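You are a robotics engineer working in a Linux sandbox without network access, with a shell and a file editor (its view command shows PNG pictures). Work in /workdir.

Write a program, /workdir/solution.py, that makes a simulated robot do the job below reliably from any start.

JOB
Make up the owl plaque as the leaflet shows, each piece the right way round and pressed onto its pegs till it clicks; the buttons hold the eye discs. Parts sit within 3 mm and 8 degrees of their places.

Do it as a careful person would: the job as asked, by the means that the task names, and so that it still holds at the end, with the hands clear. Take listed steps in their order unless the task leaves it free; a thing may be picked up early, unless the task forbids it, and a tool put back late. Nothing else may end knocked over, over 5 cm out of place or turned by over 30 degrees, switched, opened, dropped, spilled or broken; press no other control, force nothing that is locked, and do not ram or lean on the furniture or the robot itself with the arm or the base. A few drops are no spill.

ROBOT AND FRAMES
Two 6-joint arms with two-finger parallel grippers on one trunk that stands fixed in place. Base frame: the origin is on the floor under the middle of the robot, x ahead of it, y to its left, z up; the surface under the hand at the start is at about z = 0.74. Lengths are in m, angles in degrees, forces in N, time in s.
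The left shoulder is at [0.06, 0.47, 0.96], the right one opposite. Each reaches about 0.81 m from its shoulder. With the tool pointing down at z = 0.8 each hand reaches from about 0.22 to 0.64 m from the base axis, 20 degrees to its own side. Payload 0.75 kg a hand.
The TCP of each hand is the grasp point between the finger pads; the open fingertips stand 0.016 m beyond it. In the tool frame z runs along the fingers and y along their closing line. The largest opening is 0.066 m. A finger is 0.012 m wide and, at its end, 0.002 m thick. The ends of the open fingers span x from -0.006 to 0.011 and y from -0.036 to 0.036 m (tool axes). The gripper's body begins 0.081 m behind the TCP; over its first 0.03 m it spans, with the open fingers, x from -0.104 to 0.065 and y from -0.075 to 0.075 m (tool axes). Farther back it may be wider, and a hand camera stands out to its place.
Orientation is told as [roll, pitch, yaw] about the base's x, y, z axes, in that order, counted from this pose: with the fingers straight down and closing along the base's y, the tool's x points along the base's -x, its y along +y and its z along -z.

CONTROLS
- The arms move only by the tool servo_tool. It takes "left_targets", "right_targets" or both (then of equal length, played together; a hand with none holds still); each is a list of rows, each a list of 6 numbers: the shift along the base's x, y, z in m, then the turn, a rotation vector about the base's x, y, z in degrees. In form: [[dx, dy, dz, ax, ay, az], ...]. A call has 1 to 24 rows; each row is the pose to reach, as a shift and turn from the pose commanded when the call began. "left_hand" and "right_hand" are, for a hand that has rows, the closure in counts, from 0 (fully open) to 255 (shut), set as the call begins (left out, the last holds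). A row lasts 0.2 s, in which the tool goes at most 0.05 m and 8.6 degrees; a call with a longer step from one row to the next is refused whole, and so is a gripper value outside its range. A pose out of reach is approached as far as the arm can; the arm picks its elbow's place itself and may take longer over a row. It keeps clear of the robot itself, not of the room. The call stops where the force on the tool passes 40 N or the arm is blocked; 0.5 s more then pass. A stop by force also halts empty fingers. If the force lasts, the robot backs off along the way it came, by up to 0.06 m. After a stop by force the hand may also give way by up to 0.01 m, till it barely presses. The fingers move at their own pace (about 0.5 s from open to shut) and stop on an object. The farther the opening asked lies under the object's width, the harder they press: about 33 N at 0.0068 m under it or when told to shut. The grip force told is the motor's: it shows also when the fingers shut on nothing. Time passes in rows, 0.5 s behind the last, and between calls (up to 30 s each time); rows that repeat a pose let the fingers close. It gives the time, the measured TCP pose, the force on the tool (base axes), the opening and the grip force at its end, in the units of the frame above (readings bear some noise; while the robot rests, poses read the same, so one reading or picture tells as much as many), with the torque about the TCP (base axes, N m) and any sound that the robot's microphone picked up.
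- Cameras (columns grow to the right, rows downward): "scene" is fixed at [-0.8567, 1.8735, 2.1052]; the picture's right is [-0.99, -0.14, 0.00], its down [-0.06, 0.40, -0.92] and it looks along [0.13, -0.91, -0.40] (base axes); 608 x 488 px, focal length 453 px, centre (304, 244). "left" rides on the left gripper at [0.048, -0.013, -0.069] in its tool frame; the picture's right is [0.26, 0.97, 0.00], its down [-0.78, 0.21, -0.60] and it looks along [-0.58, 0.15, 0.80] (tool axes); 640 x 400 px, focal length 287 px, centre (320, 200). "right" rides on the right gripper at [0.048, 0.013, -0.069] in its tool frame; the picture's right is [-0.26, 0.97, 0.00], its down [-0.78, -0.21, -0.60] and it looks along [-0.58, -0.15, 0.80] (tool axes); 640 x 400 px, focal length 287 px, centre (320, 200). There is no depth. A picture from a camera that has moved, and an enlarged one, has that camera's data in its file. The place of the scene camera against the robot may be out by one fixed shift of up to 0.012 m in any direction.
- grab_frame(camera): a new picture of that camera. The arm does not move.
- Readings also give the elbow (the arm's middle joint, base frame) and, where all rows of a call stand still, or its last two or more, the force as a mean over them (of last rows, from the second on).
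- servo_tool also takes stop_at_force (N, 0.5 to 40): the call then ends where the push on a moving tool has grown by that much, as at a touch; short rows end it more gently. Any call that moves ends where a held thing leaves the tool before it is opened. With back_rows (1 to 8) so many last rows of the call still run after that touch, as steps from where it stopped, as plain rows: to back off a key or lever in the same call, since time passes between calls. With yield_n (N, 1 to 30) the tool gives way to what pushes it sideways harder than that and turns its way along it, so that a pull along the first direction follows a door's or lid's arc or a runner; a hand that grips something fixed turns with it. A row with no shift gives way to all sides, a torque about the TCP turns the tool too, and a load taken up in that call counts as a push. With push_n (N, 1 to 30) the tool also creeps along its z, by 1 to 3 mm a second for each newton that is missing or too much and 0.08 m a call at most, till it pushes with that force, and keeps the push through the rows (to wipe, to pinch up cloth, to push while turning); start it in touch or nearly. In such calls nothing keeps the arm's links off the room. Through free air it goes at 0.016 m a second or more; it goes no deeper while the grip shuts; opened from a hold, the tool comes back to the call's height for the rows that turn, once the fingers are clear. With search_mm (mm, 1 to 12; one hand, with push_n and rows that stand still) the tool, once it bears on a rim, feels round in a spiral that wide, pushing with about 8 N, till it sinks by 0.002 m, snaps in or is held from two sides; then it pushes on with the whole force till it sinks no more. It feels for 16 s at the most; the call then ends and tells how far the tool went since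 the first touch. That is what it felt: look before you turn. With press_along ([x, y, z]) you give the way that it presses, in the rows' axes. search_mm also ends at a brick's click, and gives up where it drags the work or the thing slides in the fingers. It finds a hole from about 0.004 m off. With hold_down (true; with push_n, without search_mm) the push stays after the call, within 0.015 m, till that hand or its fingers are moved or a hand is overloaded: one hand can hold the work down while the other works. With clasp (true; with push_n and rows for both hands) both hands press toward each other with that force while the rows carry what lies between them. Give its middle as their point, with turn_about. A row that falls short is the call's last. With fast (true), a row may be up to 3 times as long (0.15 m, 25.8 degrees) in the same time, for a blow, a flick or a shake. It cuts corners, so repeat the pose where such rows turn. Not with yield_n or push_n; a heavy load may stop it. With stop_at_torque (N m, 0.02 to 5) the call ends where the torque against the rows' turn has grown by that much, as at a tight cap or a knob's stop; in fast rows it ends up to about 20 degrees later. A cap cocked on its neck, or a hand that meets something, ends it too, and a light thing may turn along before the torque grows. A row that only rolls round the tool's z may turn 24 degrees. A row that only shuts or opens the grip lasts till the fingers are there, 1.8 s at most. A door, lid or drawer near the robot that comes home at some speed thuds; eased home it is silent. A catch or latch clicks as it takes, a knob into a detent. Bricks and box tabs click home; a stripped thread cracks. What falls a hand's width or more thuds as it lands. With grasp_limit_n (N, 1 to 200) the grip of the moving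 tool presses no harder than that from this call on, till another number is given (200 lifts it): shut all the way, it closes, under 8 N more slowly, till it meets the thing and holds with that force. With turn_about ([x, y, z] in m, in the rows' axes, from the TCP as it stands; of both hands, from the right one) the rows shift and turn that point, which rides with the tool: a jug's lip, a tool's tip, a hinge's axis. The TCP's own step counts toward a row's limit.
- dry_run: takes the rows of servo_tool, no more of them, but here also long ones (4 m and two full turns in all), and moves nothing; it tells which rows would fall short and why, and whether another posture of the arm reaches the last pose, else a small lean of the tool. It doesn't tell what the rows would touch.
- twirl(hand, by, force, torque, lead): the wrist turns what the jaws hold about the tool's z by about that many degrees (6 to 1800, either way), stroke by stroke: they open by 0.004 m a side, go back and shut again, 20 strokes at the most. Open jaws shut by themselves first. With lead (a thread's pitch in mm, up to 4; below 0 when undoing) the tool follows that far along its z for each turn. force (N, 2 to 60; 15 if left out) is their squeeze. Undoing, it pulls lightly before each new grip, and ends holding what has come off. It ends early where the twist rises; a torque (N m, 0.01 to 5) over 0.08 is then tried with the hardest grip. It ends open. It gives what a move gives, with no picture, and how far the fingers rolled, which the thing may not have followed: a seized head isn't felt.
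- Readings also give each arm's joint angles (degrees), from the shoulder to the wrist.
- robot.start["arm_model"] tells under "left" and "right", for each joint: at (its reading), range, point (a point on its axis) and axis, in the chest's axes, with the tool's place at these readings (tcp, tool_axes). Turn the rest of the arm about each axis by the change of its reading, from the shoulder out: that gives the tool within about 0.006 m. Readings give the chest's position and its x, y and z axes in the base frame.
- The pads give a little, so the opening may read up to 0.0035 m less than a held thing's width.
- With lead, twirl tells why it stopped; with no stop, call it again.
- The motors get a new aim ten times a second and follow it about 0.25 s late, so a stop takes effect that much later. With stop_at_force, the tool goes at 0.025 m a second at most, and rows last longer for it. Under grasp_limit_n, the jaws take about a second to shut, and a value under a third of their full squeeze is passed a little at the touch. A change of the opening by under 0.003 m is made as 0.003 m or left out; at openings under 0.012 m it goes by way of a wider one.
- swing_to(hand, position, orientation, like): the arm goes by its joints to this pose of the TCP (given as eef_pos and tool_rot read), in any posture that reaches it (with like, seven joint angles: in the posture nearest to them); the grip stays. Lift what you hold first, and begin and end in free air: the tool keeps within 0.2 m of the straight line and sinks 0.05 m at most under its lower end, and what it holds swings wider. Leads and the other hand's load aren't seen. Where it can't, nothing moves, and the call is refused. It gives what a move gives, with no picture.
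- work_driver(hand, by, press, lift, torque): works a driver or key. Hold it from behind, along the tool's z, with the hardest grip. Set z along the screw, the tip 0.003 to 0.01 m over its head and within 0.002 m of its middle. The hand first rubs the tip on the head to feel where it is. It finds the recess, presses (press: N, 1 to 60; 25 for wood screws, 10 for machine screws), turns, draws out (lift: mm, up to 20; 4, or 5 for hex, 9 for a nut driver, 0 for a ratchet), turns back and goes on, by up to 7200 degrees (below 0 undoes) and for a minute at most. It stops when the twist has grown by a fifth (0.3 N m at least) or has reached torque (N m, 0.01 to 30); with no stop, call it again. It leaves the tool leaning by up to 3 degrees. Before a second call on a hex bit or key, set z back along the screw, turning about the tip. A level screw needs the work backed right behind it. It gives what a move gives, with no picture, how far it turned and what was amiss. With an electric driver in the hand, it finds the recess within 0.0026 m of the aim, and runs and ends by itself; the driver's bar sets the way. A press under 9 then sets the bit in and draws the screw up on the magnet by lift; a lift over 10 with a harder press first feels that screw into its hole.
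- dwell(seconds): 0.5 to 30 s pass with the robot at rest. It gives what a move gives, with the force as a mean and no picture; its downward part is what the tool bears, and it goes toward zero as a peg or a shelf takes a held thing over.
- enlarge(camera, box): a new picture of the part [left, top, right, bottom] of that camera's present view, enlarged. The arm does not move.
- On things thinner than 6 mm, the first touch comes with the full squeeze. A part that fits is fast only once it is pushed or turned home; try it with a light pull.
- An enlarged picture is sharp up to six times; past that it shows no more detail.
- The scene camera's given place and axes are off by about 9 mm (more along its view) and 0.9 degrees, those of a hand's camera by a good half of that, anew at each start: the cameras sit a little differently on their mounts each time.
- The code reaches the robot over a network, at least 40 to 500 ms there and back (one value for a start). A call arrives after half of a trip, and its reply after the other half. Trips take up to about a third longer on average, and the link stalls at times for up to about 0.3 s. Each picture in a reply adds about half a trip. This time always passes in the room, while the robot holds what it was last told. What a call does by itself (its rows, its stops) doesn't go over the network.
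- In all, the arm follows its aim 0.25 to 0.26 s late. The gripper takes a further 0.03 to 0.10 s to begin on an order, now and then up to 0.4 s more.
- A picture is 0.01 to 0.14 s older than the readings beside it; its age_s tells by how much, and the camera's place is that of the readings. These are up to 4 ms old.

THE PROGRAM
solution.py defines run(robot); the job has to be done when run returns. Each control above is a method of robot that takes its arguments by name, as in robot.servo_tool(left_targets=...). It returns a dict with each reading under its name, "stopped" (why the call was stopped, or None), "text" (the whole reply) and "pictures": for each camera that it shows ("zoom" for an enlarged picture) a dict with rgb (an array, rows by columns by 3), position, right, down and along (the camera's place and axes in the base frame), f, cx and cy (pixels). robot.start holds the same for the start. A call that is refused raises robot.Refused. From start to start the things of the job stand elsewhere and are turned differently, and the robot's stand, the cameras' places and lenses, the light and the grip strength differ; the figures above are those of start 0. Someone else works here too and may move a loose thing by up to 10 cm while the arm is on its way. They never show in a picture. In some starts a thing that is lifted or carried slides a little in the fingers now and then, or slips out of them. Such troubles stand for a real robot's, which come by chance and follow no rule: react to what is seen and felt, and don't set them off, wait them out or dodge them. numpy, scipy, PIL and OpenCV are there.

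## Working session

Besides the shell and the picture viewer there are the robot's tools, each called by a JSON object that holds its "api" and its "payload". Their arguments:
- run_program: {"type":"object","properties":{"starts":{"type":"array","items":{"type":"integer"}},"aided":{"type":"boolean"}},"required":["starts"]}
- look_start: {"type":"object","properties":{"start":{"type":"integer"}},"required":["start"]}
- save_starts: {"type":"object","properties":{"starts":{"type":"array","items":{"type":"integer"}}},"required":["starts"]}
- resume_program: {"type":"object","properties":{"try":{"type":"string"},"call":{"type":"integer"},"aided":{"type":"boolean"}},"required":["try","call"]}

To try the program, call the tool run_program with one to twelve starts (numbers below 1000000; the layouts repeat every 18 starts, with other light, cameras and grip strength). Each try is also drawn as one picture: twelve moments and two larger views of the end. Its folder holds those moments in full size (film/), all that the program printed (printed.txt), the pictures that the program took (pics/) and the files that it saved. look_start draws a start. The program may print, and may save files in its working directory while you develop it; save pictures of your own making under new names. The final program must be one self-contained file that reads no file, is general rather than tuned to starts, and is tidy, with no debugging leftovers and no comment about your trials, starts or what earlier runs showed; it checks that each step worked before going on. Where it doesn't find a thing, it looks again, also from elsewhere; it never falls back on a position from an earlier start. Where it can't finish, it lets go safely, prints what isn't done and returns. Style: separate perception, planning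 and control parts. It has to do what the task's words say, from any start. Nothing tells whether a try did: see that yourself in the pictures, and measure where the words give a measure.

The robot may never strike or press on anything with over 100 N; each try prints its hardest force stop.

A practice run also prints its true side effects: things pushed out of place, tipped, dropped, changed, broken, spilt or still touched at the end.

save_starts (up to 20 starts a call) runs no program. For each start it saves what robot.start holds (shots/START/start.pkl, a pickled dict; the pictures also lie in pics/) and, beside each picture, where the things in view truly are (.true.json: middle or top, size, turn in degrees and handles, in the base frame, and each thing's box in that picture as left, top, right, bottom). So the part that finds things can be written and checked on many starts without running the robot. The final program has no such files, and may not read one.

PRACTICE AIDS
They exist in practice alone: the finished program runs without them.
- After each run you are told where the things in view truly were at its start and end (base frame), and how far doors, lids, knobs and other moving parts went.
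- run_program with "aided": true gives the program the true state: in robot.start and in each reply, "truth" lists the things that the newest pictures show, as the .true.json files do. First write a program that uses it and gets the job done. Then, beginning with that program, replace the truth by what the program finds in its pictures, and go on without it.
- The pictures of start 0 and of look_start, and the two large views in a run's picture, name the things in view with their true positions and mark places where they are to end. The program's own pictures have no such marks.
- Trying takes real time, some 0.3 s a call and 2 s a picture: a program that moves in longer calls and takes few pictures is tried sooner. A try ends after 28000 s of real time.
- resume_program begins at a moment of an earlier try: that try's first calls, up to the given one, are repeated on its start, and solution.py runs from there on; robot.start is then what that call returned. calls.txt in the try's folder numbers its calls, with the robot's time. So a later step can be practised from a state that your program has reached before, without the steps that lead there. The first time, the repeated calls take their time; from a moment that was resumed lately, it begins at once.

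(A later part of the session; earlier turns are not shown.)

View /workdir/runs/034_start54/film.png

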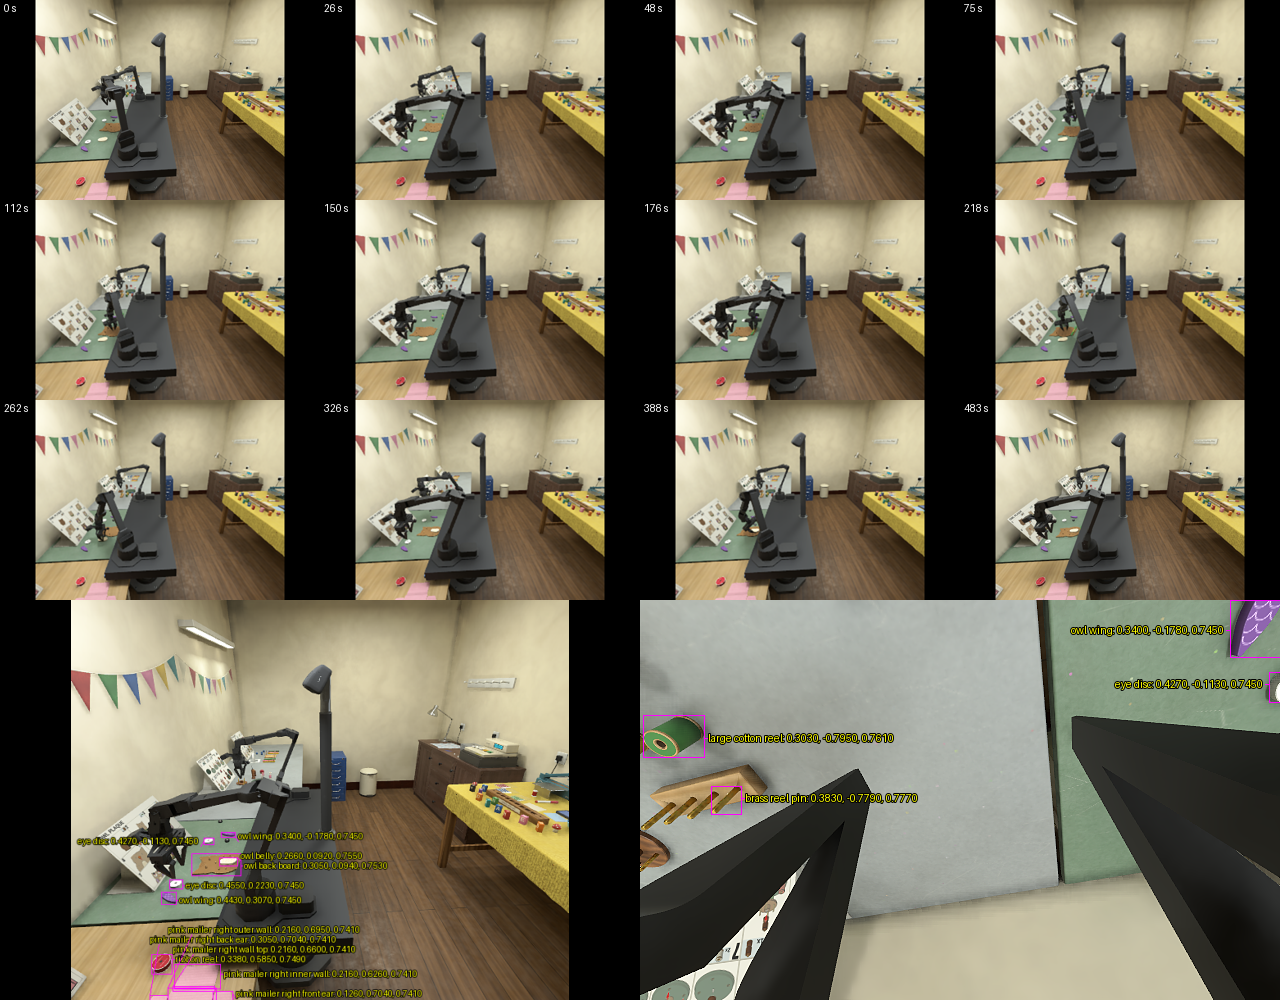

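```bash
cd /workdir && cp -r dev/src dev/src_run34 && wc -l dev/src/*.py && cat dev/src/00_head.py dev/src/10_parts.py
```

```text
  126 dev/src/00_head.py
  223 dev/src/10_parts.py
  201 dev/src/20_perception.py
  126 dev/src/25_finding.py
  184 dev/src/30_model.py
  174 dev/src/35_scene.py
  358 dev/src/40_planning.py
  112 dev/src/50_control.py
  403 dev/src/60_job.py
 1907 total
"""Make up the owl plaque: press its nine pieces onto the back board in the leaflet's order.

The arms' readings are some degrees out, so the program calibrates both arms on the board while it
works, and steers every grasp and every push by what the hand's own camera sees.
Lengths are in metres and angles in radians unless a name says otherwise; poses are 4 x 4 matrices.
"""
import copy
import itertools
from collections import namedtuple

import cv2
import numpy as np
from scipy import ndimage
from scipy.spatial import KDTree
from scipy.spatial.transform import Rotation

MM = 0.001
DEG = np.pi / 180
TABLE_Z = 0.74


# ======================================================================================
# Geometry
# ======================================================================================

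def frame(position=(0, 0, 0), turn=(0, 0, 0)):
    """The pose with this position and this rotation vector."""
    pose = np.eye(4)
    pose[:3, :3] = cv2.Rodrigues(np.array(turn, float))[0]
    pose[:3, 3] = position
    return pose


def flat(x, y, yaw, z=TABLE_Z):
    return frame((x, y, z), (0, 0, yaw))


def inverse(pose):
    back = np.eye(4)
    back[:3, :3] = pose[:3, :3].T
    back[:3, 3] = -pose[:3, 3] @ pose[:3, :3]
    return back


def apply(pose, points):
    return np.asarray(points) @ pose[:3, :3].T + pose[:3, 3]


def apply_each(poses, points):
    """Every point in every pose: the poses' leading axes, then the points'."""
    return points @ np.swapaxes(poses[..., :3, :3], -1, -2) + poses[..., None, :3, 3]


def nudge(pose, step):
    """The pose after a shift and a turn (six numbers) in its own axes."""
    return pose @ frame(step[:3], step[3:])


def step_between(start, end):
    """The six numbers with which nudge() takes one pose to the other."""
    change = inverse(start) @ end
    return np.r_[change[:3, 3], Rotation.from_matrix(change[:3, :3]).as_rotvec()]


def gap_to(poses, goals):
    """Shifts and rotation vectors from poses to goals, in the base's axes."""
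    turns = goals[..., :3, :3] @ np.swapaxes(poses[..., :3, :3], -1, -2)
    axes = (turns[..., [2, 0, 1], [1, 2, 0]] - turns[..., [1, 2, 0], [2, 0, 1]]) / 2
    sines, cosines = np.linalg.norm(axes, axis=-1), (np.trace(turns, axis1=-2, axis2=-1) - 1) / 2
    angles = np.arctan2(sines, cosines) / np.maximum(sines, 1e-12)
    return np.concatenate([(goals - poses)[..., :3, 3], axes * angles[..., None]], axis=-1)


def raised(pose, height):
    return frame((0, 0, height)) @ pose


def turned(pose, turn):
    return pose @ frame(turn=(0, 0, turn))


def yaw_of(pose):
    return np.arctan2(pose[..., 1, 0], pose[..., 0, 0])


def tilt_of(pose):
    return np.arccos(np.clip(pose[2, 2], -1, 1))


def distance(first, second):
    """How far apart two poses are, seen from above."""
    return np.linalg.norm(first[:2, 3] - second[:2, 3])


def wrap(angle):
    return (angle + np.pi) % (2 * np.pi) - np.pi


def at_height(points, z):
    return np.c_[points, np.broadcast_to(z, len(points))]


def oval(x, half_length, half_width, count=32):
    angles = np.linspace(0, 2 * np.pi, count, endpoint=False)
    return np.c_[x + half_length * np.cos(angles), half_width * np.sin(angles)] * MM


def mirrored(half):
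    """A closed outline, anticlockwise, from its upper half in millimetres."""
    half = np.array(half, float)
    return np.vstack([half, half[-2:0:-1] * [1, -1]]) * MM


def resample(outline, spacing):
    """Evenly spaced points on a closed outline, and the directions in which it runs there."""
    closed = np.vstack([outline, outline[:1]])
    run = np.r_[0, np.cumsum(np.linalg.norm(np.diff(closed, axis=0), axis=1))]
    stops = np.linspace(0, run[-1], int(run[-1] / spacing), endpoint=False)

    def point(where):
        return np.stack([np.interp(where % run[-1], run, closed[:, i]) for i in (0, 1)], axis=1)

    along = point(stops + 0.8 * MM) - point(stops - 0.8 * MM)
    return point(stops), along / np.linalg.norm(along, axis=1, keepdims=True)


# ======================================================================================
# The parts, the plaque and the gripper
# ======================================================================================

# Colours are (brightness, warmth, greenness): logarithms, counted from the mat's colour.
Colour = namedtuple("Colour", "mean spread")
MAT = Colour((0.0, 0.0, 0.0), (0.60, 0.14, 0.030))
BROWN = Colour((-0.2, 0.62, -0.085), (0.60, 0.16, 0.045))
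BARE_WOOD = Colour((0.1, 0.48, -0.05), (0.60, 0.18, 0.050))
GREEN = Colour((-0.25, 0.04, 0.36), (0.60, 0.16, 0.080))
YELLOW = Colour((0.1, 0.83, 0.15), (0.60, 0.20, 0.080))
CREAM = Colour((0.3, 0.2, -0.085), (0.35, 0.11, 0.030))
ORANGE = Colour((-0.4, 1.25, -0.056), (0.90, 0.20, 0.070))
PURPLE = Colour((-0.1, -0.17, -0.46), (0.60, 0.16, 0.110))
WHITE = Colour((0.45, -0.01, -0.125), (0.28, 0.11, 0.030))
BLACK = Colour((-0.95, 0.02, -0.125), (0.40, 0.14, 0.040))
GLOSS = Colour((-0.3, 0.0, -0.125), (1.50, 0.30, 0.080))
PAPER = Colour((0.4, 0.03, -0.125), (0.35, 0.14, 0.035))
FINGER = Colour((-1.5, 0.1, -0.11), (0.50, 0.25, 0.060))

# Points on edges, each with the edge's direction, the way out of the part, the part's colour and the
# kind of edge: a change of colour, a drop in brightness, a printed patch's border, a thin dark line or any
# step in brightness.
Contour = namedtuple("Contour", "points along outward mean spread kind")
TINT, SHADE, PRINT, GROOVE, CREASE = range(5)


def contour(points, along, outward, colour, kind=TINT):
    count = len(points)
    return Contour(points, along, outward, np.tile(colour.mean, (count, 1)),
                   np.tile(colour.spread, (count, 1)), np.full(count, kind))


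def level_contour(outline, height_mm, colour, kind=TINT, spacing=1.5 * MM):
    points, along = resample(outline, spacing)
    return contour(at_height(points, height_mm * MM), at_height(along, 0),
                   at_height(along[:, ::-1] * [1, -1], 0), colour, kind)


def joined(contours):
    return Contour(*(np.concatenate(column) for column in zip(*contours)))


def chosen(table, keep):
    return table._make(column[keep] for column in table)


def carried(outline, pose):
    return outline._replace(points=apply(pose, outline.points), along=outline.along @ pose[:3, :3].T,
                            outward=outline.outward @ pose[:3, :3].T)


class Shape:
    """A flat part: an outline drawn up from z = 0 to its height, with x towards the owl's head.

    `sockets_mm` tells where along x it has holes for pegs that show only from below.
    """
    CHAMFER_MM, FOOT_MM = 0.7, 1.1

    def __init__(self, name, outline, height_mm, colour, sockets_mm=(), marks=()):
        self.name, self.outline, self.height, self.colour = name, outline, height_mm * MM, colour
        self.sockets_mm, self.seat_middle = sockets_mm, np.mean(sockets_mm or 0) * MM
        self.radius = np.linalg.norm(outline, axis=1).max()
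        self.round = np.linalg.norm(outline, axis=1).min() > 0.95 * self.radius
        self.corners = np.vstack([at_height(outline, 0), at_height(outline, self.height)])
        self.rim, self.marks = level_contour(outline, height_mm - self.CHAMFER_MM, colour), list(marks)
        self._nearest = KDTree(self.rim.points[:, :2])

    def _facing(self, eye):
        """Which of the rim's points lie on the side of an eye, and the foot below them."""
        near = np.sum((eye - self.rim.points) * self.rim.outward, axis=1) > 0
        return near, chosen(self.rim._replace(points=at_height(self.rim.points[:, :2], self.FOOT_MM * MM)), near)

    def seen_from(self, eye, lifted=False):
        """The edges that show to an eye at this point; a lying part's foot is lost in its shadow."""
        near, foot = self._facing(eye)
        bevel = near[:, None] * ([0, 0, 1] - self.rim.outward) * self.CHAMFER_MM * MM / 2
        rim = self.rim._replace(points=self.rim.points + bevel, kind=np.where(near, CREASE if lifted else SHADE, TINT))
        if not lifted:
            return joined([rim] + self.marks)
        side_shows = np.sum((eye - rim.points) * rim.outward, axis=1) > 0.12 * np.linalg.norm(eye)
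        return joined([chosen(rim, side_shows | ~near), foot] + self.marks)

    @staticmethod
    def is_socket(spot, around):
        """Whether a spot of this brightness, in a face of that brightness, is an open socket."""
        return spot < around - 0.2

    def room(self, points):
        """How far points lie beside the part (negative inside it), or twice as far as above it."""
        index = self._nearest.query(points[..., :2])[1]
        offsets = (points - self.rim.points[index]) * [1, 1, 0]
        beside = np.copysign(np.linalg.norm(offsets, axis=-1), np.sum(offsets * self.rim.outward[index], axis=-1))
        return np.maximum(beside, 2 * (points[..., 2] - self.height))


class Button(Shape):
    """Black and glossy: from afar only its silhouette shows, from near the ring on its top is surer."""
    CHAMFER_MM, FOOT_MM = 1.2, 0
    RING = level_contour(oval(0, 10, 10, 48), 10, GLOSS, GROOVE)

    def seen_from(self, eye, lifted=False):
        near, foot = self._facing(eye)
        ring_shows = np.linalg.norm(eye) < 0.18 and np.linalg.norm(eye[:2]) < eye[2]
        return joined([chosen(self.rim, ~near), self.RING if ring_shows else foot])

    @staticmethod
    def is_socket(spot, around):
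        """The socket hardly shows, but on the top a bright cross is in its stead."""
        return spot < min(around + 0.3, -0.3)


# A piece, or any other flat thing, at a pose. Upside down, a piece has the same outline and keeps its pose.
Thing = namedtuple("Thing", "shape pose upturned", defaults=[False])

BOARD_MM, SHOULDER_MM = 9, 19
PEG, POST = Shape("peg", oval(0, 3, 3), 16, BARE_WOOD), Shape("post", oval(0, 4.5, 4.5), 26, BARE_WOOD)
SHORT_PEGS = [(-90, 36), (-90, -36), (-51, 0), (-9, 0), (29, 0), (-28, 51), (2, 51), (-28, -51), (2, -51)]
EYE_POSTS = [(63, 31), (63, -31)]
PEGS = [Thing(shape, flat(x * MM, y * MM, 0, 0)) for shape, spots in ((PEG, SHORT_PEGS), (POST, EYE_POSTS))
        for x, y in spots]
MIDDLE_PEG = flat(-9 * MM, 0, 0, BOARD_MM * MM)
PEG_TOPS = [level_contour(oval(0, 2.05, 2.05) + peg.pose[:2, 3], peg.shape.height / MM, BARE_WOOD, SHADE, 0.9 * MM)
            for peg in PEGS]
BOARD = Shape("board", mirrored([
    (102.5, 0), (101.8, 11.1), (99.8, 21.9), (99.6, 25.7), (101.2, 29.1), (119.2, 59.3), (119.7, 61.3),
    (118.9, 63.4), (116.8, 64.3), (69.7, 66.3), (66.8, 66.6), (60.9, 67.8), (55.9, 68.2), (49.8, 67.6),
    (45.8, 66.6), (41.2, 64.7), (35.2, 61.2), (33.4, 60.8), (30.8, 61.4), (20.5, 67.5), (12.2, 71),
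    (4.4, 73.4), (-3.4, 75.1), (-12.4, 75.9), (-16.4, 76), (-27.5, 75.2), (-33.4, 74), (-40.2, 72.2),
    (-47.7, 69.2), (-52.3, 67.2), (-61.8, 61.6), (-65, 59.1), (-71.1, 53.9), (-73.6, 52.5), (-75.3, 52.3),
    (-93.3, 52.2), (-96.4, 52), (-99.5, 51.2), (-101.8, 49.1), (-102.7, 47.1), (-103, 45),
    (-103.1, 0)]), BOARD_MM, BROWN, marks=PEG_TOPS)
PERCH = Shape("perch", mirrored([
    (64.9, 0), (64.9, 3), (64.4, 5.1), (63.2, 6.7), (61.8, 7.5), (60, 7.9), (-60, 7.9), (-61.8, 7.5),
    (-63.2, 6.7), (-64.4, 5.1), (-64.9, 3), (-64.9, 0)]), 11, GREEN, (-36, 36),
    marks=[level_contour(oval(x, 2.15, 7.3), 11, YELLOW, PRINT) for x in (-17, -11.8, -6.6, 6.6, 11.8, 17)])
BELLY = Shape("belly", mirrored([
    (39.9, 0), (39.7, 2.9), (38.8, 6.1), (37.6, 9), (36.3, 11), (33, 14.5), (30.8, 16.2), (27.9, 17.7),
    (24.7, 18.9), (20.3, 19.8), (-3.6, 23.3), (-8.7, 23.8), (-15.7, 23.8), (-20, 23), (-25.4, 20.9),
    (-28.9, 19), (-31.6, 16.9), (-34.5, 14.1), (-36.8, 11.1), (-38.6, 7.2), (-39.5, 4), (-39.9, 0)]),
    11, CREAM, (-21, 21))
BEAK = Shape("beak", mirrored([
    (12.9, 0), (12.7, 0.9), (8.3, 9.2), (7.4, 10.1), (6.6, 10.4), (5.7, 10.4), (-11.4, 2.1),
    (-12.5, 1.2), (-12.9, 0)]), 11, ORANGE, (3,))
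WING = Shape("wing", mirrored([
    (41.9, 0), (41.6, 2.9), (40.9, 5.3), (39.7, 7.6), (37.8, 10), (35.6, 11.7), (33.1, 13), (30.6, 13.7),
    (27.7, 14), (18.5, 14), (-3.7, 13.2), (-9.1, 12.7), (-11.9, 12.2), (-17, 10.9), (-24.7, 8.4),
    (-40, 2.9), (-40.7, 2.4), (-41.6, 1.3), (-41.9, 0)]), 11, PURPLE, (-6, 24))
DISC = Shape("eye disc", oval(0, 22.9, 22.9, 48), 10, WHITE,
             marks=[level_contour(oval(0, 5.1, 5.1)[::-1], 10, WHITE, SHADE)])
BUTTON = Button("eye button", oval(0, 13, 13, 48), 10, BLACK, (0,))
PIECES = (PERCH, BELLY, WING, DISC, BUTTON, BEAK)


class Place:
    """Where a piece belongs on the board, how far up its pegs stand, and whether it clicks onto them."""

    def __init__(self, shape, x_mm, y_mm, z_mm=BOARD_MM, yaw=0, peg_mm=7, clicks=True):
        self.shape, self.pose = shape, flat(x_mm * MM, y_mm * MM, yaw, z_mm * MM)
        self.peg_height, self.clicks = peg_mm * MM, clicks


STEPS = [[Place(PERCH, -90, 0, yaw=90 * DEG)],
         [Place(BELLY, -30, 0)],
         [Place(BEAK, 26, 0)],
         [Place(WING, -22, y) for y in (51, -51)],
         [Place(DISC, x, y, peg_mm=17, clicks=False) for x, y in EYE_POSTS],
         [Place(BUTTON, x, y, SHOULDER_MM) for x, y in EYE_POSTS]]
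PLACES = [place for step in STEPS for place in step]

# Ways to pinch a piece: the middle between the pads, the turn of the tool against the piece, the width.
Pinch = namedtuple("Pinch", "x y yaw width")


def pinches(x_mm, y_mm, yaw_deg, width_mm):
    return [Pinch(x_mm * MM, y_mm * MM, (yaw_deg + half) * DEG, width_mm * MM) for half in (0, 180)]


PINCHES = {PERCH: pinches(0, 0, 0, 16), BELLY: pinches(-8, 0, 0, 47.5), WING: pinches(9, 0, 0, 27.2),
           BEAK: pinches(2.8, -1.6, 25.9, 19.2) + pinches(2.8, 1.6, -25.9, 19.2),
           DISC: pinches(0, 0, 0, 45.6)[:1], BUTTON: pinches(0, 0, 0, 26)[:1], PEG: pinches(0, 0, 0, 6)[:1]}

LEAFLET_SIZE = np.array([0.193, 0.42, 0.265])

# The robot refuses to take a hand behind and below this edge of its platform, or into an arm's pedestal.
PLATFORM_FRONT, PLATFORM_TOP = 0.178, 0.843
PEDESTAL_RADIUS, PEDESTAL_TOP = 0.11, 0.95

FULL_OPENING = 66 * MM
TOOL_DOWN = np.diag([-1.0, 1, -1, 1])
FINGERTIP, PADS = np.array([(3.3, 0, 16.6), (3.3, 0, 13.6)]) * MM
FINGERTIP_WIDTH = 10 * MM

# The finger on the tool's +y side, with its pad at y = 0: its blade and knuckle, and three of its edges.
FINGER_HULLS = [np.array(hull) * MM for hull in (
    [(8.3, 0, 16.6), (8.3, 1.6, 16.6), (-1.7, 0, 16.6), (-1.7, 1.6, 16.6), (19, 25, -35), (22, 5, -42),
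     (-23, 5, -45), (-23, 26, -45)],
    [(19, 5, -37), (19, 27, -37), (29, 5, -46), (29, 27, -46), (30, 5, -58), (30, 27, -58),
     (-23, 5, -45), (-23, 27, -45)])]
FINGER_EDGES = [((7, 0, 16.6), (-0.3, 0, 16.6), (0, 0, 1), 8),
                ((8.71, 2.49, 14.6), (13.94, 13.93, -11.4), (1, 1, 0), 16),
                ((-2.34, 0.18, 14.6), (-13.69, 3.22, -18.4), (-1, -1, 0), 16)]
# The gripper's body: the front of the camera on its +x side, then three cuts with the fingers' rail and the tail.
GRIPPER_BODY = np.vstack([np.array([(63, 20, -56), (63, 0, -56), (63, -20, -56)]) * MM] + [
    at_height(np.vstack([outline, (outline + np.roll(outline, 1, axis=0)) / 2]), z)
    for tail, z in ((-25, -0.078), (-112, -0.1), (-112, -0.2))
    for outline in [mirrored([(63, 0), (63, 20), (16, 74), (-16, 74), (tail, 16), (tail, 0)])]])


def finger_hulls(opening):
    return [(hull + [0, opening / 2, 0]) * [1, side, 1] for hull in FINGER_HULLS for side in (1, -1)]


def finger_contour(opening):
    parts = []
    for (first, last, outward, count), side in itertools.product(FINGER_EDGES, (1, -1)):
        mirror = np.array([1, side, 1])
        points = (np.linspace(first, last, count) * MM + [0, opening / 2, 0]) * mirror
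        along = (points[-1] - points[0]) / np.linalg.norm(points[-1] - points[0])
        parts.append(contour(points, np.tile(along, (count, 1)), np.tile(outward * mirror, (count, 1)), FINGER))
    return joined(parts)
```

```bash
cd /workdir && cat dev/src/40_planning.py
```

```text
# ======================================================================================
# Planning
# ======================================================================================

class Trouble(Exception):
    """A step did not work out."""


SIDES = ("left", "right")
TIP_CLEARANCE = 2.5 * MM
CARRY_HEIGHT = 48 * MM
# At this height the fingertips pass over a lying piece and meet one that stands on its edge.
SWEEP_HEIGHT = 13 * MM
# How far below a piece's place the arm is aimed while it presses.
PRESS_DEPTH = 12 * MM
# How much wider than a piece the fingers open to take it, and to let it go.
PICK_MARGIN, RELEASE_MARGIN = 14 * MM, 7 * MM
# How much narrower than a piece the fingers are set to hold it firmly, and to let it swing.
FIRM_SQUEEZE, LIGHT_SQUEEZE = 9 * MM, 1.5 * MM
TILTS = np.array([0, 8, -8, 16, -16, 24, -24, 32]) * DEG
# A piece is turned over by taking it with the first lean and standing it on the mat with the second.
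TURNING_TILT, LAYING_TILT = TILTS[-1], -45 * DEG
ROCKS = np.array([0, 2.5, -2.5, 5, -5]) * MM


# The tool's pose, and the points that its fingertips sweep, in the axes of a piece.
Stance = namedtuple("Stance", "pose fingers")


class Grip:
    """One hand's pinch on a piece, leaning about its closing line by `tilt`.

    To reach farther the hand may also come in leaning sideways: as the pads shut they then rock the
    piece onto one edge, lifting the other by `rock`.
    """

    def __init__(self, side, pinch, tilt, rock):
        self.side, self.pinch, self.tilt, self.rock = side, pinch, tilt, rock
        self.cost = (tilt / ((20 if tilt > 0 else 16) * DEG)) ** 2 + abs(rock) / (2.5 * MM)
        self.axes = flat(pinch.x, pinch.y, pinch.yaw, 0)
        edge = self.axes @ frame((0, -np.sign(rock) * pinch.width / 2, 0))
        self.rocked = edge @ frame(turn=(rock / pinch.width, 0, 0)) @ inverse(edge)
        height = TIP_CLEARANCE + FINGERTIP_WIDTH / 2 * abs(np.sin(tilt)) + (FINGERTIP - PADS)[2] * np.cos(tilt)
        self.leaving = Stance(self._pointing(height, PADS), self._fingers(RELEASE_MARGIN))
        self.taking = Stance(self.rocked @ self.leaving.pose, apply(self.rocked, self._fingers(PICK_MARGIN)))

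    def _pointing(self, height, point):
        return raised(self.axes, height) @ frame(turn=(0, self.tilt, 0)) @ TOOL_DOWN @ frame(-point)

    def _fingers(self, margin):
        half = self.pinch.width / 2
        section = [(half, 0), (half + margin / 2 + 1.5 * MM, 0), (half + margin / 2 + 5 * MM, 5 * MM)]
        return apply(self.axes, [(x, sign * y, TIP_CLEARANCE + z) for x in (-8 * MM, 0, 8 * MM)
                                 for y, z in section for sign in (1, -1)])

    def pressing(self, shape):
        """The tool's pose at which the shut fingertips' lowest corner touches the piece midway over its pegs."""
        corner = FINGERTIP - [np.sign(self.tilt) * FINGERTIP_WIDTH / 2, 0, 0]
        return frame((shape.seat_middle - self.pinch.x, -self.pinch.y, 0)) @ self._pointing(shape.height, corner)


GRIPS = {shape: [Grip(*way) for way in itertools.product(SIDES, ways, TILTS, ROCKS[:1] if shape.round else ROCKS)]
         for shape, ways in PINCHES.items()}

# A piece is taken at `source` (its pose, or an equal one) to `goal`: on the board if for a place, else on the mat.
# Without a goal it is taken to be turned over.
Transfer = namedtuple("Transfer", "cost grip piece source goal place")


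def viewpoint(target, yaw, tilt, way):
    """The tool's pose from which its fingers point at the target from this far away."""
    return frame(target, (0, 0, yaw)) @ frame(turn=(0, tilt, 0)) @ TOOL_DOWN @ frame((0, 0, -way))


def equal_poses(thing):
    """The poses, turned about its middle, in which a piece looks the same."""
    turns = np.arange(0, 360, 20 if thing.shape.round else 180 if thing.shape is PERCH else 360)
    return np.array([turned(thing.pose, turn * DEG) for turn in turns])


def off_platform(points):
    return np.maximum(points[..., 0] - PLATFORM_FRONT, points[..., 2] - PLATFORM_TOP)


def penalty(value, good, bad):
    """0 on the good side of `good`, rising to 1 at `bad`, and endless beyond."""
    share = (value - good) / (bad - good)
    return np.where(share <= 1, np.maximum(share, 0) ** 2, np.inf)


class Planner:
    """Chooses hands, grips and paths that the arms reach and that keep clear of the leaflet and the robot."""
    RELAY_COST, SLIDE_COST, TROUBLE_COST = 2.0, 0.7, 0.7
    SPOTS = grid_around((0.39, 0), (0.16, 0.34), 0.03).reshape(-1, 2)
    # How far ahead and up a path may leave the direct way, in the order of preference.
    DETOURS = np.array([(0, 0), (20, 0), (-40, 13), (45, 0), (70, 0), (-80, 27), (-120, 40), (0, 45), (45, 45),
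                        (-160, 53), (0, 90)]) * MM

    def __init__(self, calibration, scene):
        self.calibration, self.scene = calibration, scene
        self.leaflet_margin = 30 * MM
        self.troubles = []

    # ---- postures ----

    def _joints(self, side, tools, near=None):
        arm = self.calibration.arms[side]
        joints = arm.solve(tools, arm.guess(tools) if near is None else near)
        joints = joints - self.calibration.joint_errors(side, joints - self.calibration.joint_errors(side, joints))
        if near is None:
            joints[..., arm.ROLL] = wrap(joints[..., arm.ROLL])
        return joints

    def joints_for(self, side, tools, near=None):
        """The joint readings at which the tool truly stands at a pose."""
        joints = self._joints(side, tools, near)
        if np.isnan(joints).any():
            raise Trouble(f"a pose is out of the {side} arm's reach")
        return joints

    def _lowest_parts(self):
        """The fingertips and what they hold, in the tool's axes."""
        return np.vstack([FINGERTIP] + hulls_of([self.scene.held] if self.scene.held else []))

    def leaflet_room(self, tools):
        if self.scene.leaflet is None:
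            return np.ones(tools.shape[:-2])
        points = np.vstack([GRIPPER_BODY, self._lowest_parts()] + finger_hulls(FULL_OPENING))
        x, y, z = np.moveaxis(apply_each(inverse(self.scene.leaflet) @ tools, points), -1, 0)
        depth, width, height = LEAFLET_SIZE
        off_face = (z * depth - x * height) / np.hypot(depth, height)
        return np.max([off_face, np.abs(y) - width / 2, z - height], axis=0).min(axis=-1) - self.leaflet_margin

    def _body_room(self, side, joints, opening):
        """How far the gripper stays from the robot's platform and pedestal, as the robot reckons it."""
        arm = self.calibration.arms[side]
        points = apply_each(arm.pose(joints), np.vstack([GRIPPER_BODY] + finger_hulls(opening)))
        off_axis = np.linalg.norm(points[..., :2] - arm.points[0, :2], axis=-1)
        off_pedestal = np.maximum(off_axis - PEDESTAL_RADIUS, points[..., 2] - PEDESTAL_TOP)
        return np.minimum(off_platform(points), off_pedestal).min(axis=-1)

    def strain(self, side, tools, opening=FULL_OPENING):
        """How awkward poses are for an arm: 0 if easy, endless if out of reach or too near to something."""
        arm, joints = self.calibration.arms[side], self._joints(side, tools)
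        spare = np.minimum(joints - arm.limits[:, 0], arm.limits[:, 1] - joints).min(axis=-1)
        return (4 * penalty(self.leaflet_room(tools), 25 * MM, -10 * MM)
                + 4 * penalty(self._body_room(side, joints, opening), 15 * MM, 0)
                + 1.5 * penalty(spare, 20 * DEG, 5 * DEG)
                + 3 * penalty(joints[..., arm.ELBOW], 60 * DEG, 20 * DEG)
                + penalty(joints[..., arm.PITCH], 100 * DEG, 114 * DEG)
                + penalty(joints[..., arm.PITCH], 35 * DEG, 12 * DEG)
                + 0.15 * penalty(np.abs(joints[..., arm.ROLL]), 0, np.pi))

    def views_of(self, side, target):
        """Near views of a point, turned and leaning differently."""
        views = []
        for yaws, tilts, way in (((-40, -20, 0), (0, 15), 0.16), ((100, 80, 60), (10, 20, 0), 0.10),
                                 ((-120, -100, -80), (10, 20, 0), 0.12), ((-20, 0, -50), (-12, 0, 20), 0.08)):
            options = np.array([viewpoint(target, yaw * DEG * (1 if side == "left" else -1), tilt * DEG, way)
                                for tilt in tilts for yaw in yaws])
            views.extend(options[self.strain(side, options) < 1.5][:1])
        return views

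    # ---- transfers ----

    def _grip_costs(self, grips, poses, obstacles, taking):
        """The cost of taking or leaving a piece with each grip in each of the poses."""
        stances = [grip.taking if taking else grip.leaving for grip in grips]
        tools = poses @ np.array([stance.pose for stance in stances])[:, None]
        fingers = apply_each(poses, np.array([stance.fingers for stance in stances])[:, None])
        room = np.minimum(room_among(fingers, obstacles), 2 * (fingers[..., 2] - TABLE_Z))
        costs = 3 * penalty(room.min(axis=-1), 5 * MM, -4 * MM)
        opening = grips[0].pinch.width + PICK_MARGIN
        for side in SIDES:
            usable = np.isfinite(costs) & np.array([grip.side == side for grip in grips])[:, None]
            for height, weight in (0 if taking else -PRESS_DEPTH, 1), (CARRY_HEIGHT, 0.2):
                costs[usable] += weight * self.strain(side, raised(tools[usable], height), opening)
        return costs

    def _own_costs(self, grips):
        """What the grips cost anywhere; one that has given trouble is less welcome."""
        return np.array([grip.cost + self.TROUBLE_COST * self.troubles.count(grip) for grip in grips])

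    def _grip_options(self, thing, obstacles, taking):
        """For each grip, its cost at a piece and the equal pose in which it is least."""
        poses = equal_poses(thing)
        costs = self._grip_costs(GRIPS[thing.shape], poses, obstacles, taking)
        return costs.min(axis=1), poses[costs.argmin(axis=1)]

    def free_spots(self, shape, obstacles):
        """Poses on the bare mat with room for a piece, by spot and by turn, and which of them are free."""
        poses = np.array([[flat(x, y, yaw * DEG) for yaw in range(0, 360, 30)] for x, y in self.SPOTS])
        points = apply_each(poses, footprint(shape))
        free = (room_among(points, obstacles).min(axis=-1) > 18 * MM) & self.scene.on_bare_mat(points).all(axis=-1)
        if self.scene.leaflet is not None:
            free &= apply(inverse(self.scene.leaflet), points)[..., 0].max(axis=-1) < -30 * MM
        return poses, free

    def _relay(self, piece, picking, sources, placing):
        """The best way to lay a piece where it can be taken up again for its place."""
        grips, obstacles = GRIPS[piece.shape], self.scene.obstacles(piece)
        poses, free = self.free_spots(piece.shape, obstacles)
        legs = []
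        for costs, taking in (picking, False), (placing, True):
            totals = costs + self._own_costs(grips)
            few = np.argsort(totals)[:4]
            table = np.full((len(few),) + free.shape, np.inf)
            table[:, free] = self._grip_costs([grips[i] for i in few], poses[free], obstacles, taking)
            table += totals[few, None, None]
            legs.append((few, table))
        (few, there), (_, onward) = legs
        onward = onward.min(axis=(0, 2))[:, None] if piece.shape.round else onward.min(axis=0)
        totals = there + onward + self.RELAY_COST
        index, spot, turn = np.unravel_index(totals.argmin(), totals.shape)
        return Transfer(totals.min(), grips[few[index]], piece, sources[few[index]], poses[spot, turn], None)

    def _route(self, piece, place):
        """The next move that brings a piece to its place, with the cost of the whole way."""
        grips, obstacles = GRIPS[piece.shape], self.scene.obstacles(piece)
        picking, sources = self._grip_options(piece, obstacles, taking=True)
        if piece.upturned:
            placing = np.array([0 if grip.tilt == TURNING_TILT and grip.rock == 0 else np.inf for grip in grips])
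            goals, place = [None] * len(grips), None
        else:
            placing, goals = self._grip_options(piece._replace(pose=self.scene.board @ place.pose), obstacles, False)
            goals = inverse(self.scene.board) @ goals
        totals = picking + placing + self._own_costs(grips)
        best = totals.argmin()
        routes = [Transfer(totals[best], grips[best], piece, sources[best], goals[best], place)]
        if totals[best] > self.RELAY_COST:
            routes.append(self._relay(piece, picking, sources, placing))
        return min(routes, key=lambda route: route.cost)

    def next_transfer(self, places):
        """Pair the loose pieces with these places, all for the same shape, and return the easiest move."""
        pieces = [piece for piece in self.scene.loose if piece.shape is places[0].shape]
        routes = [[self._route(piece, place) for place in places] for piece in pieces]
        pairing = min(([row[column] for row, column in zip(routes, order)]
                       for order in itertools.permutations(range(len(places)))),
                      key=lambda moves: sum(min(move.cost, 100) for move in moves))
        move = min(pairing, key=lambda option: option.cost)
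        if move.cost == np.inf:
            raise Trouble(f"neither arm can take the {places[0].shape.name} to its place")
        return move

    def board_shift(self, place, drawn):
        """How far to slide the board from the robot, or back, for this place; it has been `drawn` so far."""
        grips, shifts = GRIPS[place.shape], np.arange(-drawn, 0.1 - drawn, 0.01)
        poses = equal_poses(Thing(place.shape, self.scene.board @ place.pose))
        costs = np.array([np.min(self._grip_costs(grips, frame((shift, 0, 0)) @ poses, [], taking=False)
                                 + self._own_costs(grips)[:, None]) for shift in shifts])
        costs += 5 * (drawn + shifts) + self.SLIDE_COST * (1.0 * (np.abs(shifts) > 5 * MM) + (drawn + shifts > 0.035))
        return shifts[costs.argmin()]

    def slide(self, shift):
        """The hand that best slides the board by its middle peg, and its pose on the board."""
        grips, peg = GRIPS[PEG], Thing(PEG, self.scene.board @ MIDDLE_PEG)
        poses = equal_poses(peg)
        costs = self._own_costs(grips)[:, None] + sum(
            self._grip_costs(grips, frame((way, 0, 0)) @ poses, [], taking=True) for way in (0, shift))
        if costs.min() == np.inf:
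            raise Trouble("neither arm can slide the board")
        index, turn = np.unravel_index(costs.argmin(), costs.shape)
        return grips[index].side, inverse(self.scene.board) @ poses[turn] @ grips[index].taking.pose

    def sweep(self, across):
        """The hand, and its first and last pose, to pass its shut fingertips over a spot, best along its x."""
        options, obstacles = [], self.scene.obstacles()
        for side, turn, yaw, tilt in itertools.product(SIDES, np.arange(0, 360, 30) * DEG, (90 * DEG, -90 * DEG),
                                                       TILTS[[0, 3, 4]]):
            way = np.array([turned(across, turn) @ flat(x * MM, 0, 0, SWEEP_HEIGHT) for x in (-22, -11, 0, 11)])
            tools = way @ viewpoint((0, 0, 0), yaw, tilt, 0) @ frame(-FINGERTIP)
            room = room_among(apply_each(tools, np.vstack(finger_hulls(0))), obstacles).min()
            cost = self.strain(side, tools, 0).max() + penalty(room, 20 * MM, 2 * MM) + abs(tilt)
            options.append((cost + 4 * np.sin(turn) ** 2, side, tools[0], tools[-1]))
        cost, *best = min(options, key=lambda option: option[0])
        if cost == np.inf:
            raise Trouble("there is no room to push a standing piece over")
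        return best

    def spot_for_held(self, side, tool):
        """The nearest easy pose on the mat for the piece in a hand."""
        return self._easiest_spot(side, tool, inverse(self.scene.held.pose)[None])

    def _easiest_spot(self, side, tool, way):
        """The free pose for the held piece at which the tool passes most easily through the poses of `way`."""
        shape, obstacles = self.scene.held.shape, self.scene.obstacles()
        poses, free = self.free_spots(shape, obstacles)
        tools = poses[free] @ way[:, None]
        room = room_among(apply_each(tools, GRIPPER_BODY), obstacles).min(axis=-1)
        costs = (self.strain(side, tools) + penalty(room, 30 * MM, 10 * MM)).max(axis=0)
        costs += np.linalg.norm(gap_to(tools[0], tool) * [5, 5, 5, 0.3, 0.3, 0.3], axis=-1)
        if not np.isfinite(costs).any():
            raise Trouble(f"there is no room to lay the {shape.name} down")
        return poses[free][costs.argmin()]

    def turning_way(self, side, tool):
        """The tool's poses that swing the held piece over its lower end, and the pose in which it then lies."""
        shape, pinch = self.scene.held.shape, self.scene.pinch
        length = -apply(inverse(flat(pinch.x, pinch.y, pinch.yaw)), shape.corners)[:, 0].min()
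        pads = flat(pinch.x, -pinch.y, np.pi - pinch.yaw, 0)
        arc = [((length + 20 * MM) * (0.9 - np.sin(angle)), 0, max(length * np.cos(angle), 10 * MM))
               for angle in np.linspace(0, 65 * DEG, 12)]
        way = np.array([pads @ frame(point, (0, LAYING_TILT, 0)) @ TOOL_DOWN @ frame(-PADS) for point in arc])
        spot = self._easiest_spot(side, tool, way[[0, -1]])
        return spot @ way, spot

    # ---- paths ----

    def line(self, side, start, tool):
        """Joint rows that take the tool straight to a near pose."""
        origin = self.calibration.tool(side, start)
        step = step_between(origin, tool)
        count = int(np.linalg.norm(step[:3]) / (15 * MM)) + 1
        return self.joints_for(side, np.array([nudge(origin, step * (k + 1) / count) for k in range(count)]),
                               np.tile(start, (count, 1)))

    def path(self, side, start, goal, opening):
        """Joint rows from one posture to another, by a detour if the leaflet or the robot's body asks for one."""
        best = np.inf, None
        for detour in self.DETOURS:
            stops = [self._aside(side, end, *detour) for end in (start, goal)] if detour.any() else []
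            rows = np.vstack([self._leg(side, *ends) for ends in itertools.pairwise([start, *stops, goal])])
            shortfall = self._shortfall(side, np.vstack([start, rows]), opening)
            if shortfall < 2 * MM:
                return rows
            if shortfall < best[0]:
                best = shortfall, rows
        return best[1]

    def _shortfall(self, side, rows, opening):
        """How much nearer than at its ends a path brings the hand or its load to the leaflet or the robot."""
        tools = self.calibration.tool(side, rows)
        rooms = np.array([self.leaflet_room(tools), self._body_room(side, rows, opening),
                          off_platform(apply_each(tools, self._lowest_parts())).min(axis=-1)])
        return np.max(rooms[:, [0, -1]].min(axis=1, initial=15 * MM) - rooms.min(axis=1))

    def _aside(self, side, joints, ahead, up):
        arm = self.calibration.arms[side]
        pose = arm.pose(joints)
        moved = arm.solve(frame((max(ahead, min(0.27 - pose[0, 3], 0)), 0, up)) @ pose, joints)
        return np.where(np.isnan(moved), joints, moved)

    def _leg(self, side, start, goal):
        """Rows that turn the joints evenly while the height of the hand's lowest point changes evenly too."""
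        arm = self.calibration.arms[side]
        poses = arm.pose(np.linspace(start, goal, 9))
        steps = gap_to(poses[:-1], poses[1:])
        count = int(8 * max(np.linalg.norm(steps[:, :3], axis=1).max() / 0.033,
                            np.linalg.norm(steps[:, 3:], axis=1).max() / (7.5 * DEG))) + 1
        rows = np.linspace(start, goal, count + 1)
        heights = apply_each(self.calibration.tool(side, rows), self._lowest_parts())[..., 2].min(axis=1)
        poses = arm.pose(rows)
        poses[:, 2, 3] += np.linspace(heights[0], heights[-1], count + 1) - heights
        level = arm.solve(poses, rows)
        return np.where(np.isnan(level), rows, level)[1:]
```

```bash
cd /workdir && cat dev/src/50_control.py
```

```text
# ======================================================================================
# Control
# ======================================================================================

class Hand:
    """One arm and its gripper.

    A joint comes to rest short of its aim, by its slack against the way it went plus a droop that
    changes with the posture. The hand learns the droop as it moves and aims past its goal by both.
    """
    SLACK = np.array([0.12, 0.75, 0.28, 0.15, 0.14, 0.12]) * DEG
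    # A joint is turned back only for an error larger than this.
    LEAST_REVERSAL = np.array([0.04, 0.12, 0.04, 0.06, 0.06, 0.08]) * DEG
    STIFFNESS = np.array([3, 4.7, 6.5, 1.5, 3, 1]) / DEG

    def __init__(self, robot, side, calibration):
        self.robot, self.side, self.calibration = robot, side, calibration
        self.arm = calibration.arms[side]
        self.clicks = 0
        self._note(robot.start)
        self.aim, self.droop, self.sense = self.joints, np.zeros(6), np.ones(6)
        self.mat = np.float32([140, 152, 130])

    @property
    def tool(self):
        return self.calibration.tool(self.side, self.joints)

    def give(self, force):
        """How far the tool yields to this upward force."""
        return force * np.sum(self.arm.jacobian(self.joints)[2] ** 2 / self.STIFFNESS)

    def _note(self, reply):
        self.joints = self.arm.read(reply, self.side)
        self.opening = reply[self.side + "_gripper_width"]
        self._listen(reply)

    def _listen(self, reply):
        self.clicks += any(sound in str(reply.get("heard")) for sound in ("snap", "click"))

    def look(self, reply=None):
        """A new view, with the fingers masked out."""
        reply = reply or self.robot.grab_frame(camera=self.side)
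        self._listen(reply)
        picture = reply["pictures"][self.side]
        self.joints = self.arm.solve(camera_pose(picture) @ inverse(self.arm.mount), self.joints)
        self.calibration.arrive(self.side, self.joints)
        view = View(picture, self.side, self.joints, self.calibration, self.mat)
        self.mat = view.mat
        return view.without([apply(view.tool, hull) for hull in finger_hulls(self.opening)], margin=3)

    def _rows(self, aims):
        """The aims, with as many others in between as the longest allowed row asks for."""
        rows = []
        for first, last in itertools.pairwise([self.aim] + list(aims)):
            gap = gap_to(self.arm.pose(first), self.arm.pose(last))
            count = int(max(np.linalg.norm(gap[:3]) / 0.045, np.linalg.norm(gap[3:]) / (8 * DEG))) + 1
            rows.extend(np.linspace(first, last, count + 1)[1:])
        return rows

    def _send(self, aims, **options):
        rows = self._rows(aims)
        for first in range(0, len(rows), 18):
            chunk = np.array(rows[first:first + 18])
            targets = gap_to(self.arm.pose(self.aim), self.arm.pose(chunk)) / [1, 1, 1, DEG, DEG, DEG]
            reply = self.robot.servo_tool(**{self.side + "_targets": targets.tolist()}, **options)
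            self._note(reply)
            if reply["stopped"] or "out of reach" in reply["text"]:
                self.aim = self.joints
                raise Trouble(f"the {self.side} arm was stopped: {reply['stopped'] or 'out of reach'}")
            self.aim = chunk[-1]

    def _learn(self, turning_points):
        lag, way = self.aim - self.joints, (self.joints - turning_points) * self.sense
        gain = np.interp(way, [0.1 * DEG, 0.3 * DEG, 10 * DEG], [0, 0.35, 0.9])
        self.droop = self.droop + gain * (lag - self.sense * self.SLACK - self.droop)
        play = self.SLACK + 0.25 * DEG
        self.droop = np.clip(self.droop, lag - play, lag + play)

    def follow(self, rows, in_touch=False):
        """Go through these postures, taking up each joint's slack where it turns back."""
        turning_points, farthest, aims = self.joints, self.joints, []
        for row in rows:
            turns = (row - farthest) * self.sense < -self.LEAST_REVERSAL
            self.sense = np.where(turns, -self.sense, self.sense)
            turning_points = np.where(turns, farthest, turning_points)
            farthest = np.where((row - farthest) * self.sense > 0, row, farthest)
            aims.append(row + self.droop + self.sense * self.SLACK)
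        self._send(aims + aims[-1:] * (len(aims) > 2))
        if not in_touch:
            self._learn(turning_points)

    def bear_down(self, posture, force):
        """Push straight down with about this force on what the tool touches in this posture."""
        true_posture = posture + self.calibration.joint_errors(self.side, posture)
        aim = posture + self.droop - force * self.arm.jacobian(true_posture)[2] / self.STIFFNESS
        aim[self.arm.SHOULDER] += self.SLACK[self.arm.SHOULDER]
        self._send([aim] * 2)

    def swing(self, joints):
        """Go to a posture through free air; this also makes the robot's own aim known again."""
        pose, before = self.arm.pose(joints), self.joints
        angles = Rotation.from_matrix((pose @ TOOL_DOWN)[:3, :3]).as_euler("xyz", degrees=True)
        self._note(self.robot.swing_to(hand=self.side, position=pose[:3, 3].tolist(), orientation=angles.tolist(),
                                       like=np.insert(joints / DEG, 2, 0).tolist()))
        self.aim, self.sense = joints, np.where(joints < before, -1, 1)
        self._learn(before)

    def grip(self, opening):
        counts = int(round(255 * np.clip(1 - opening / FULL_OPENING, 0, 1)))
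        self._send([self.aim] * 4, **{self.side + "_hand": counts})
```

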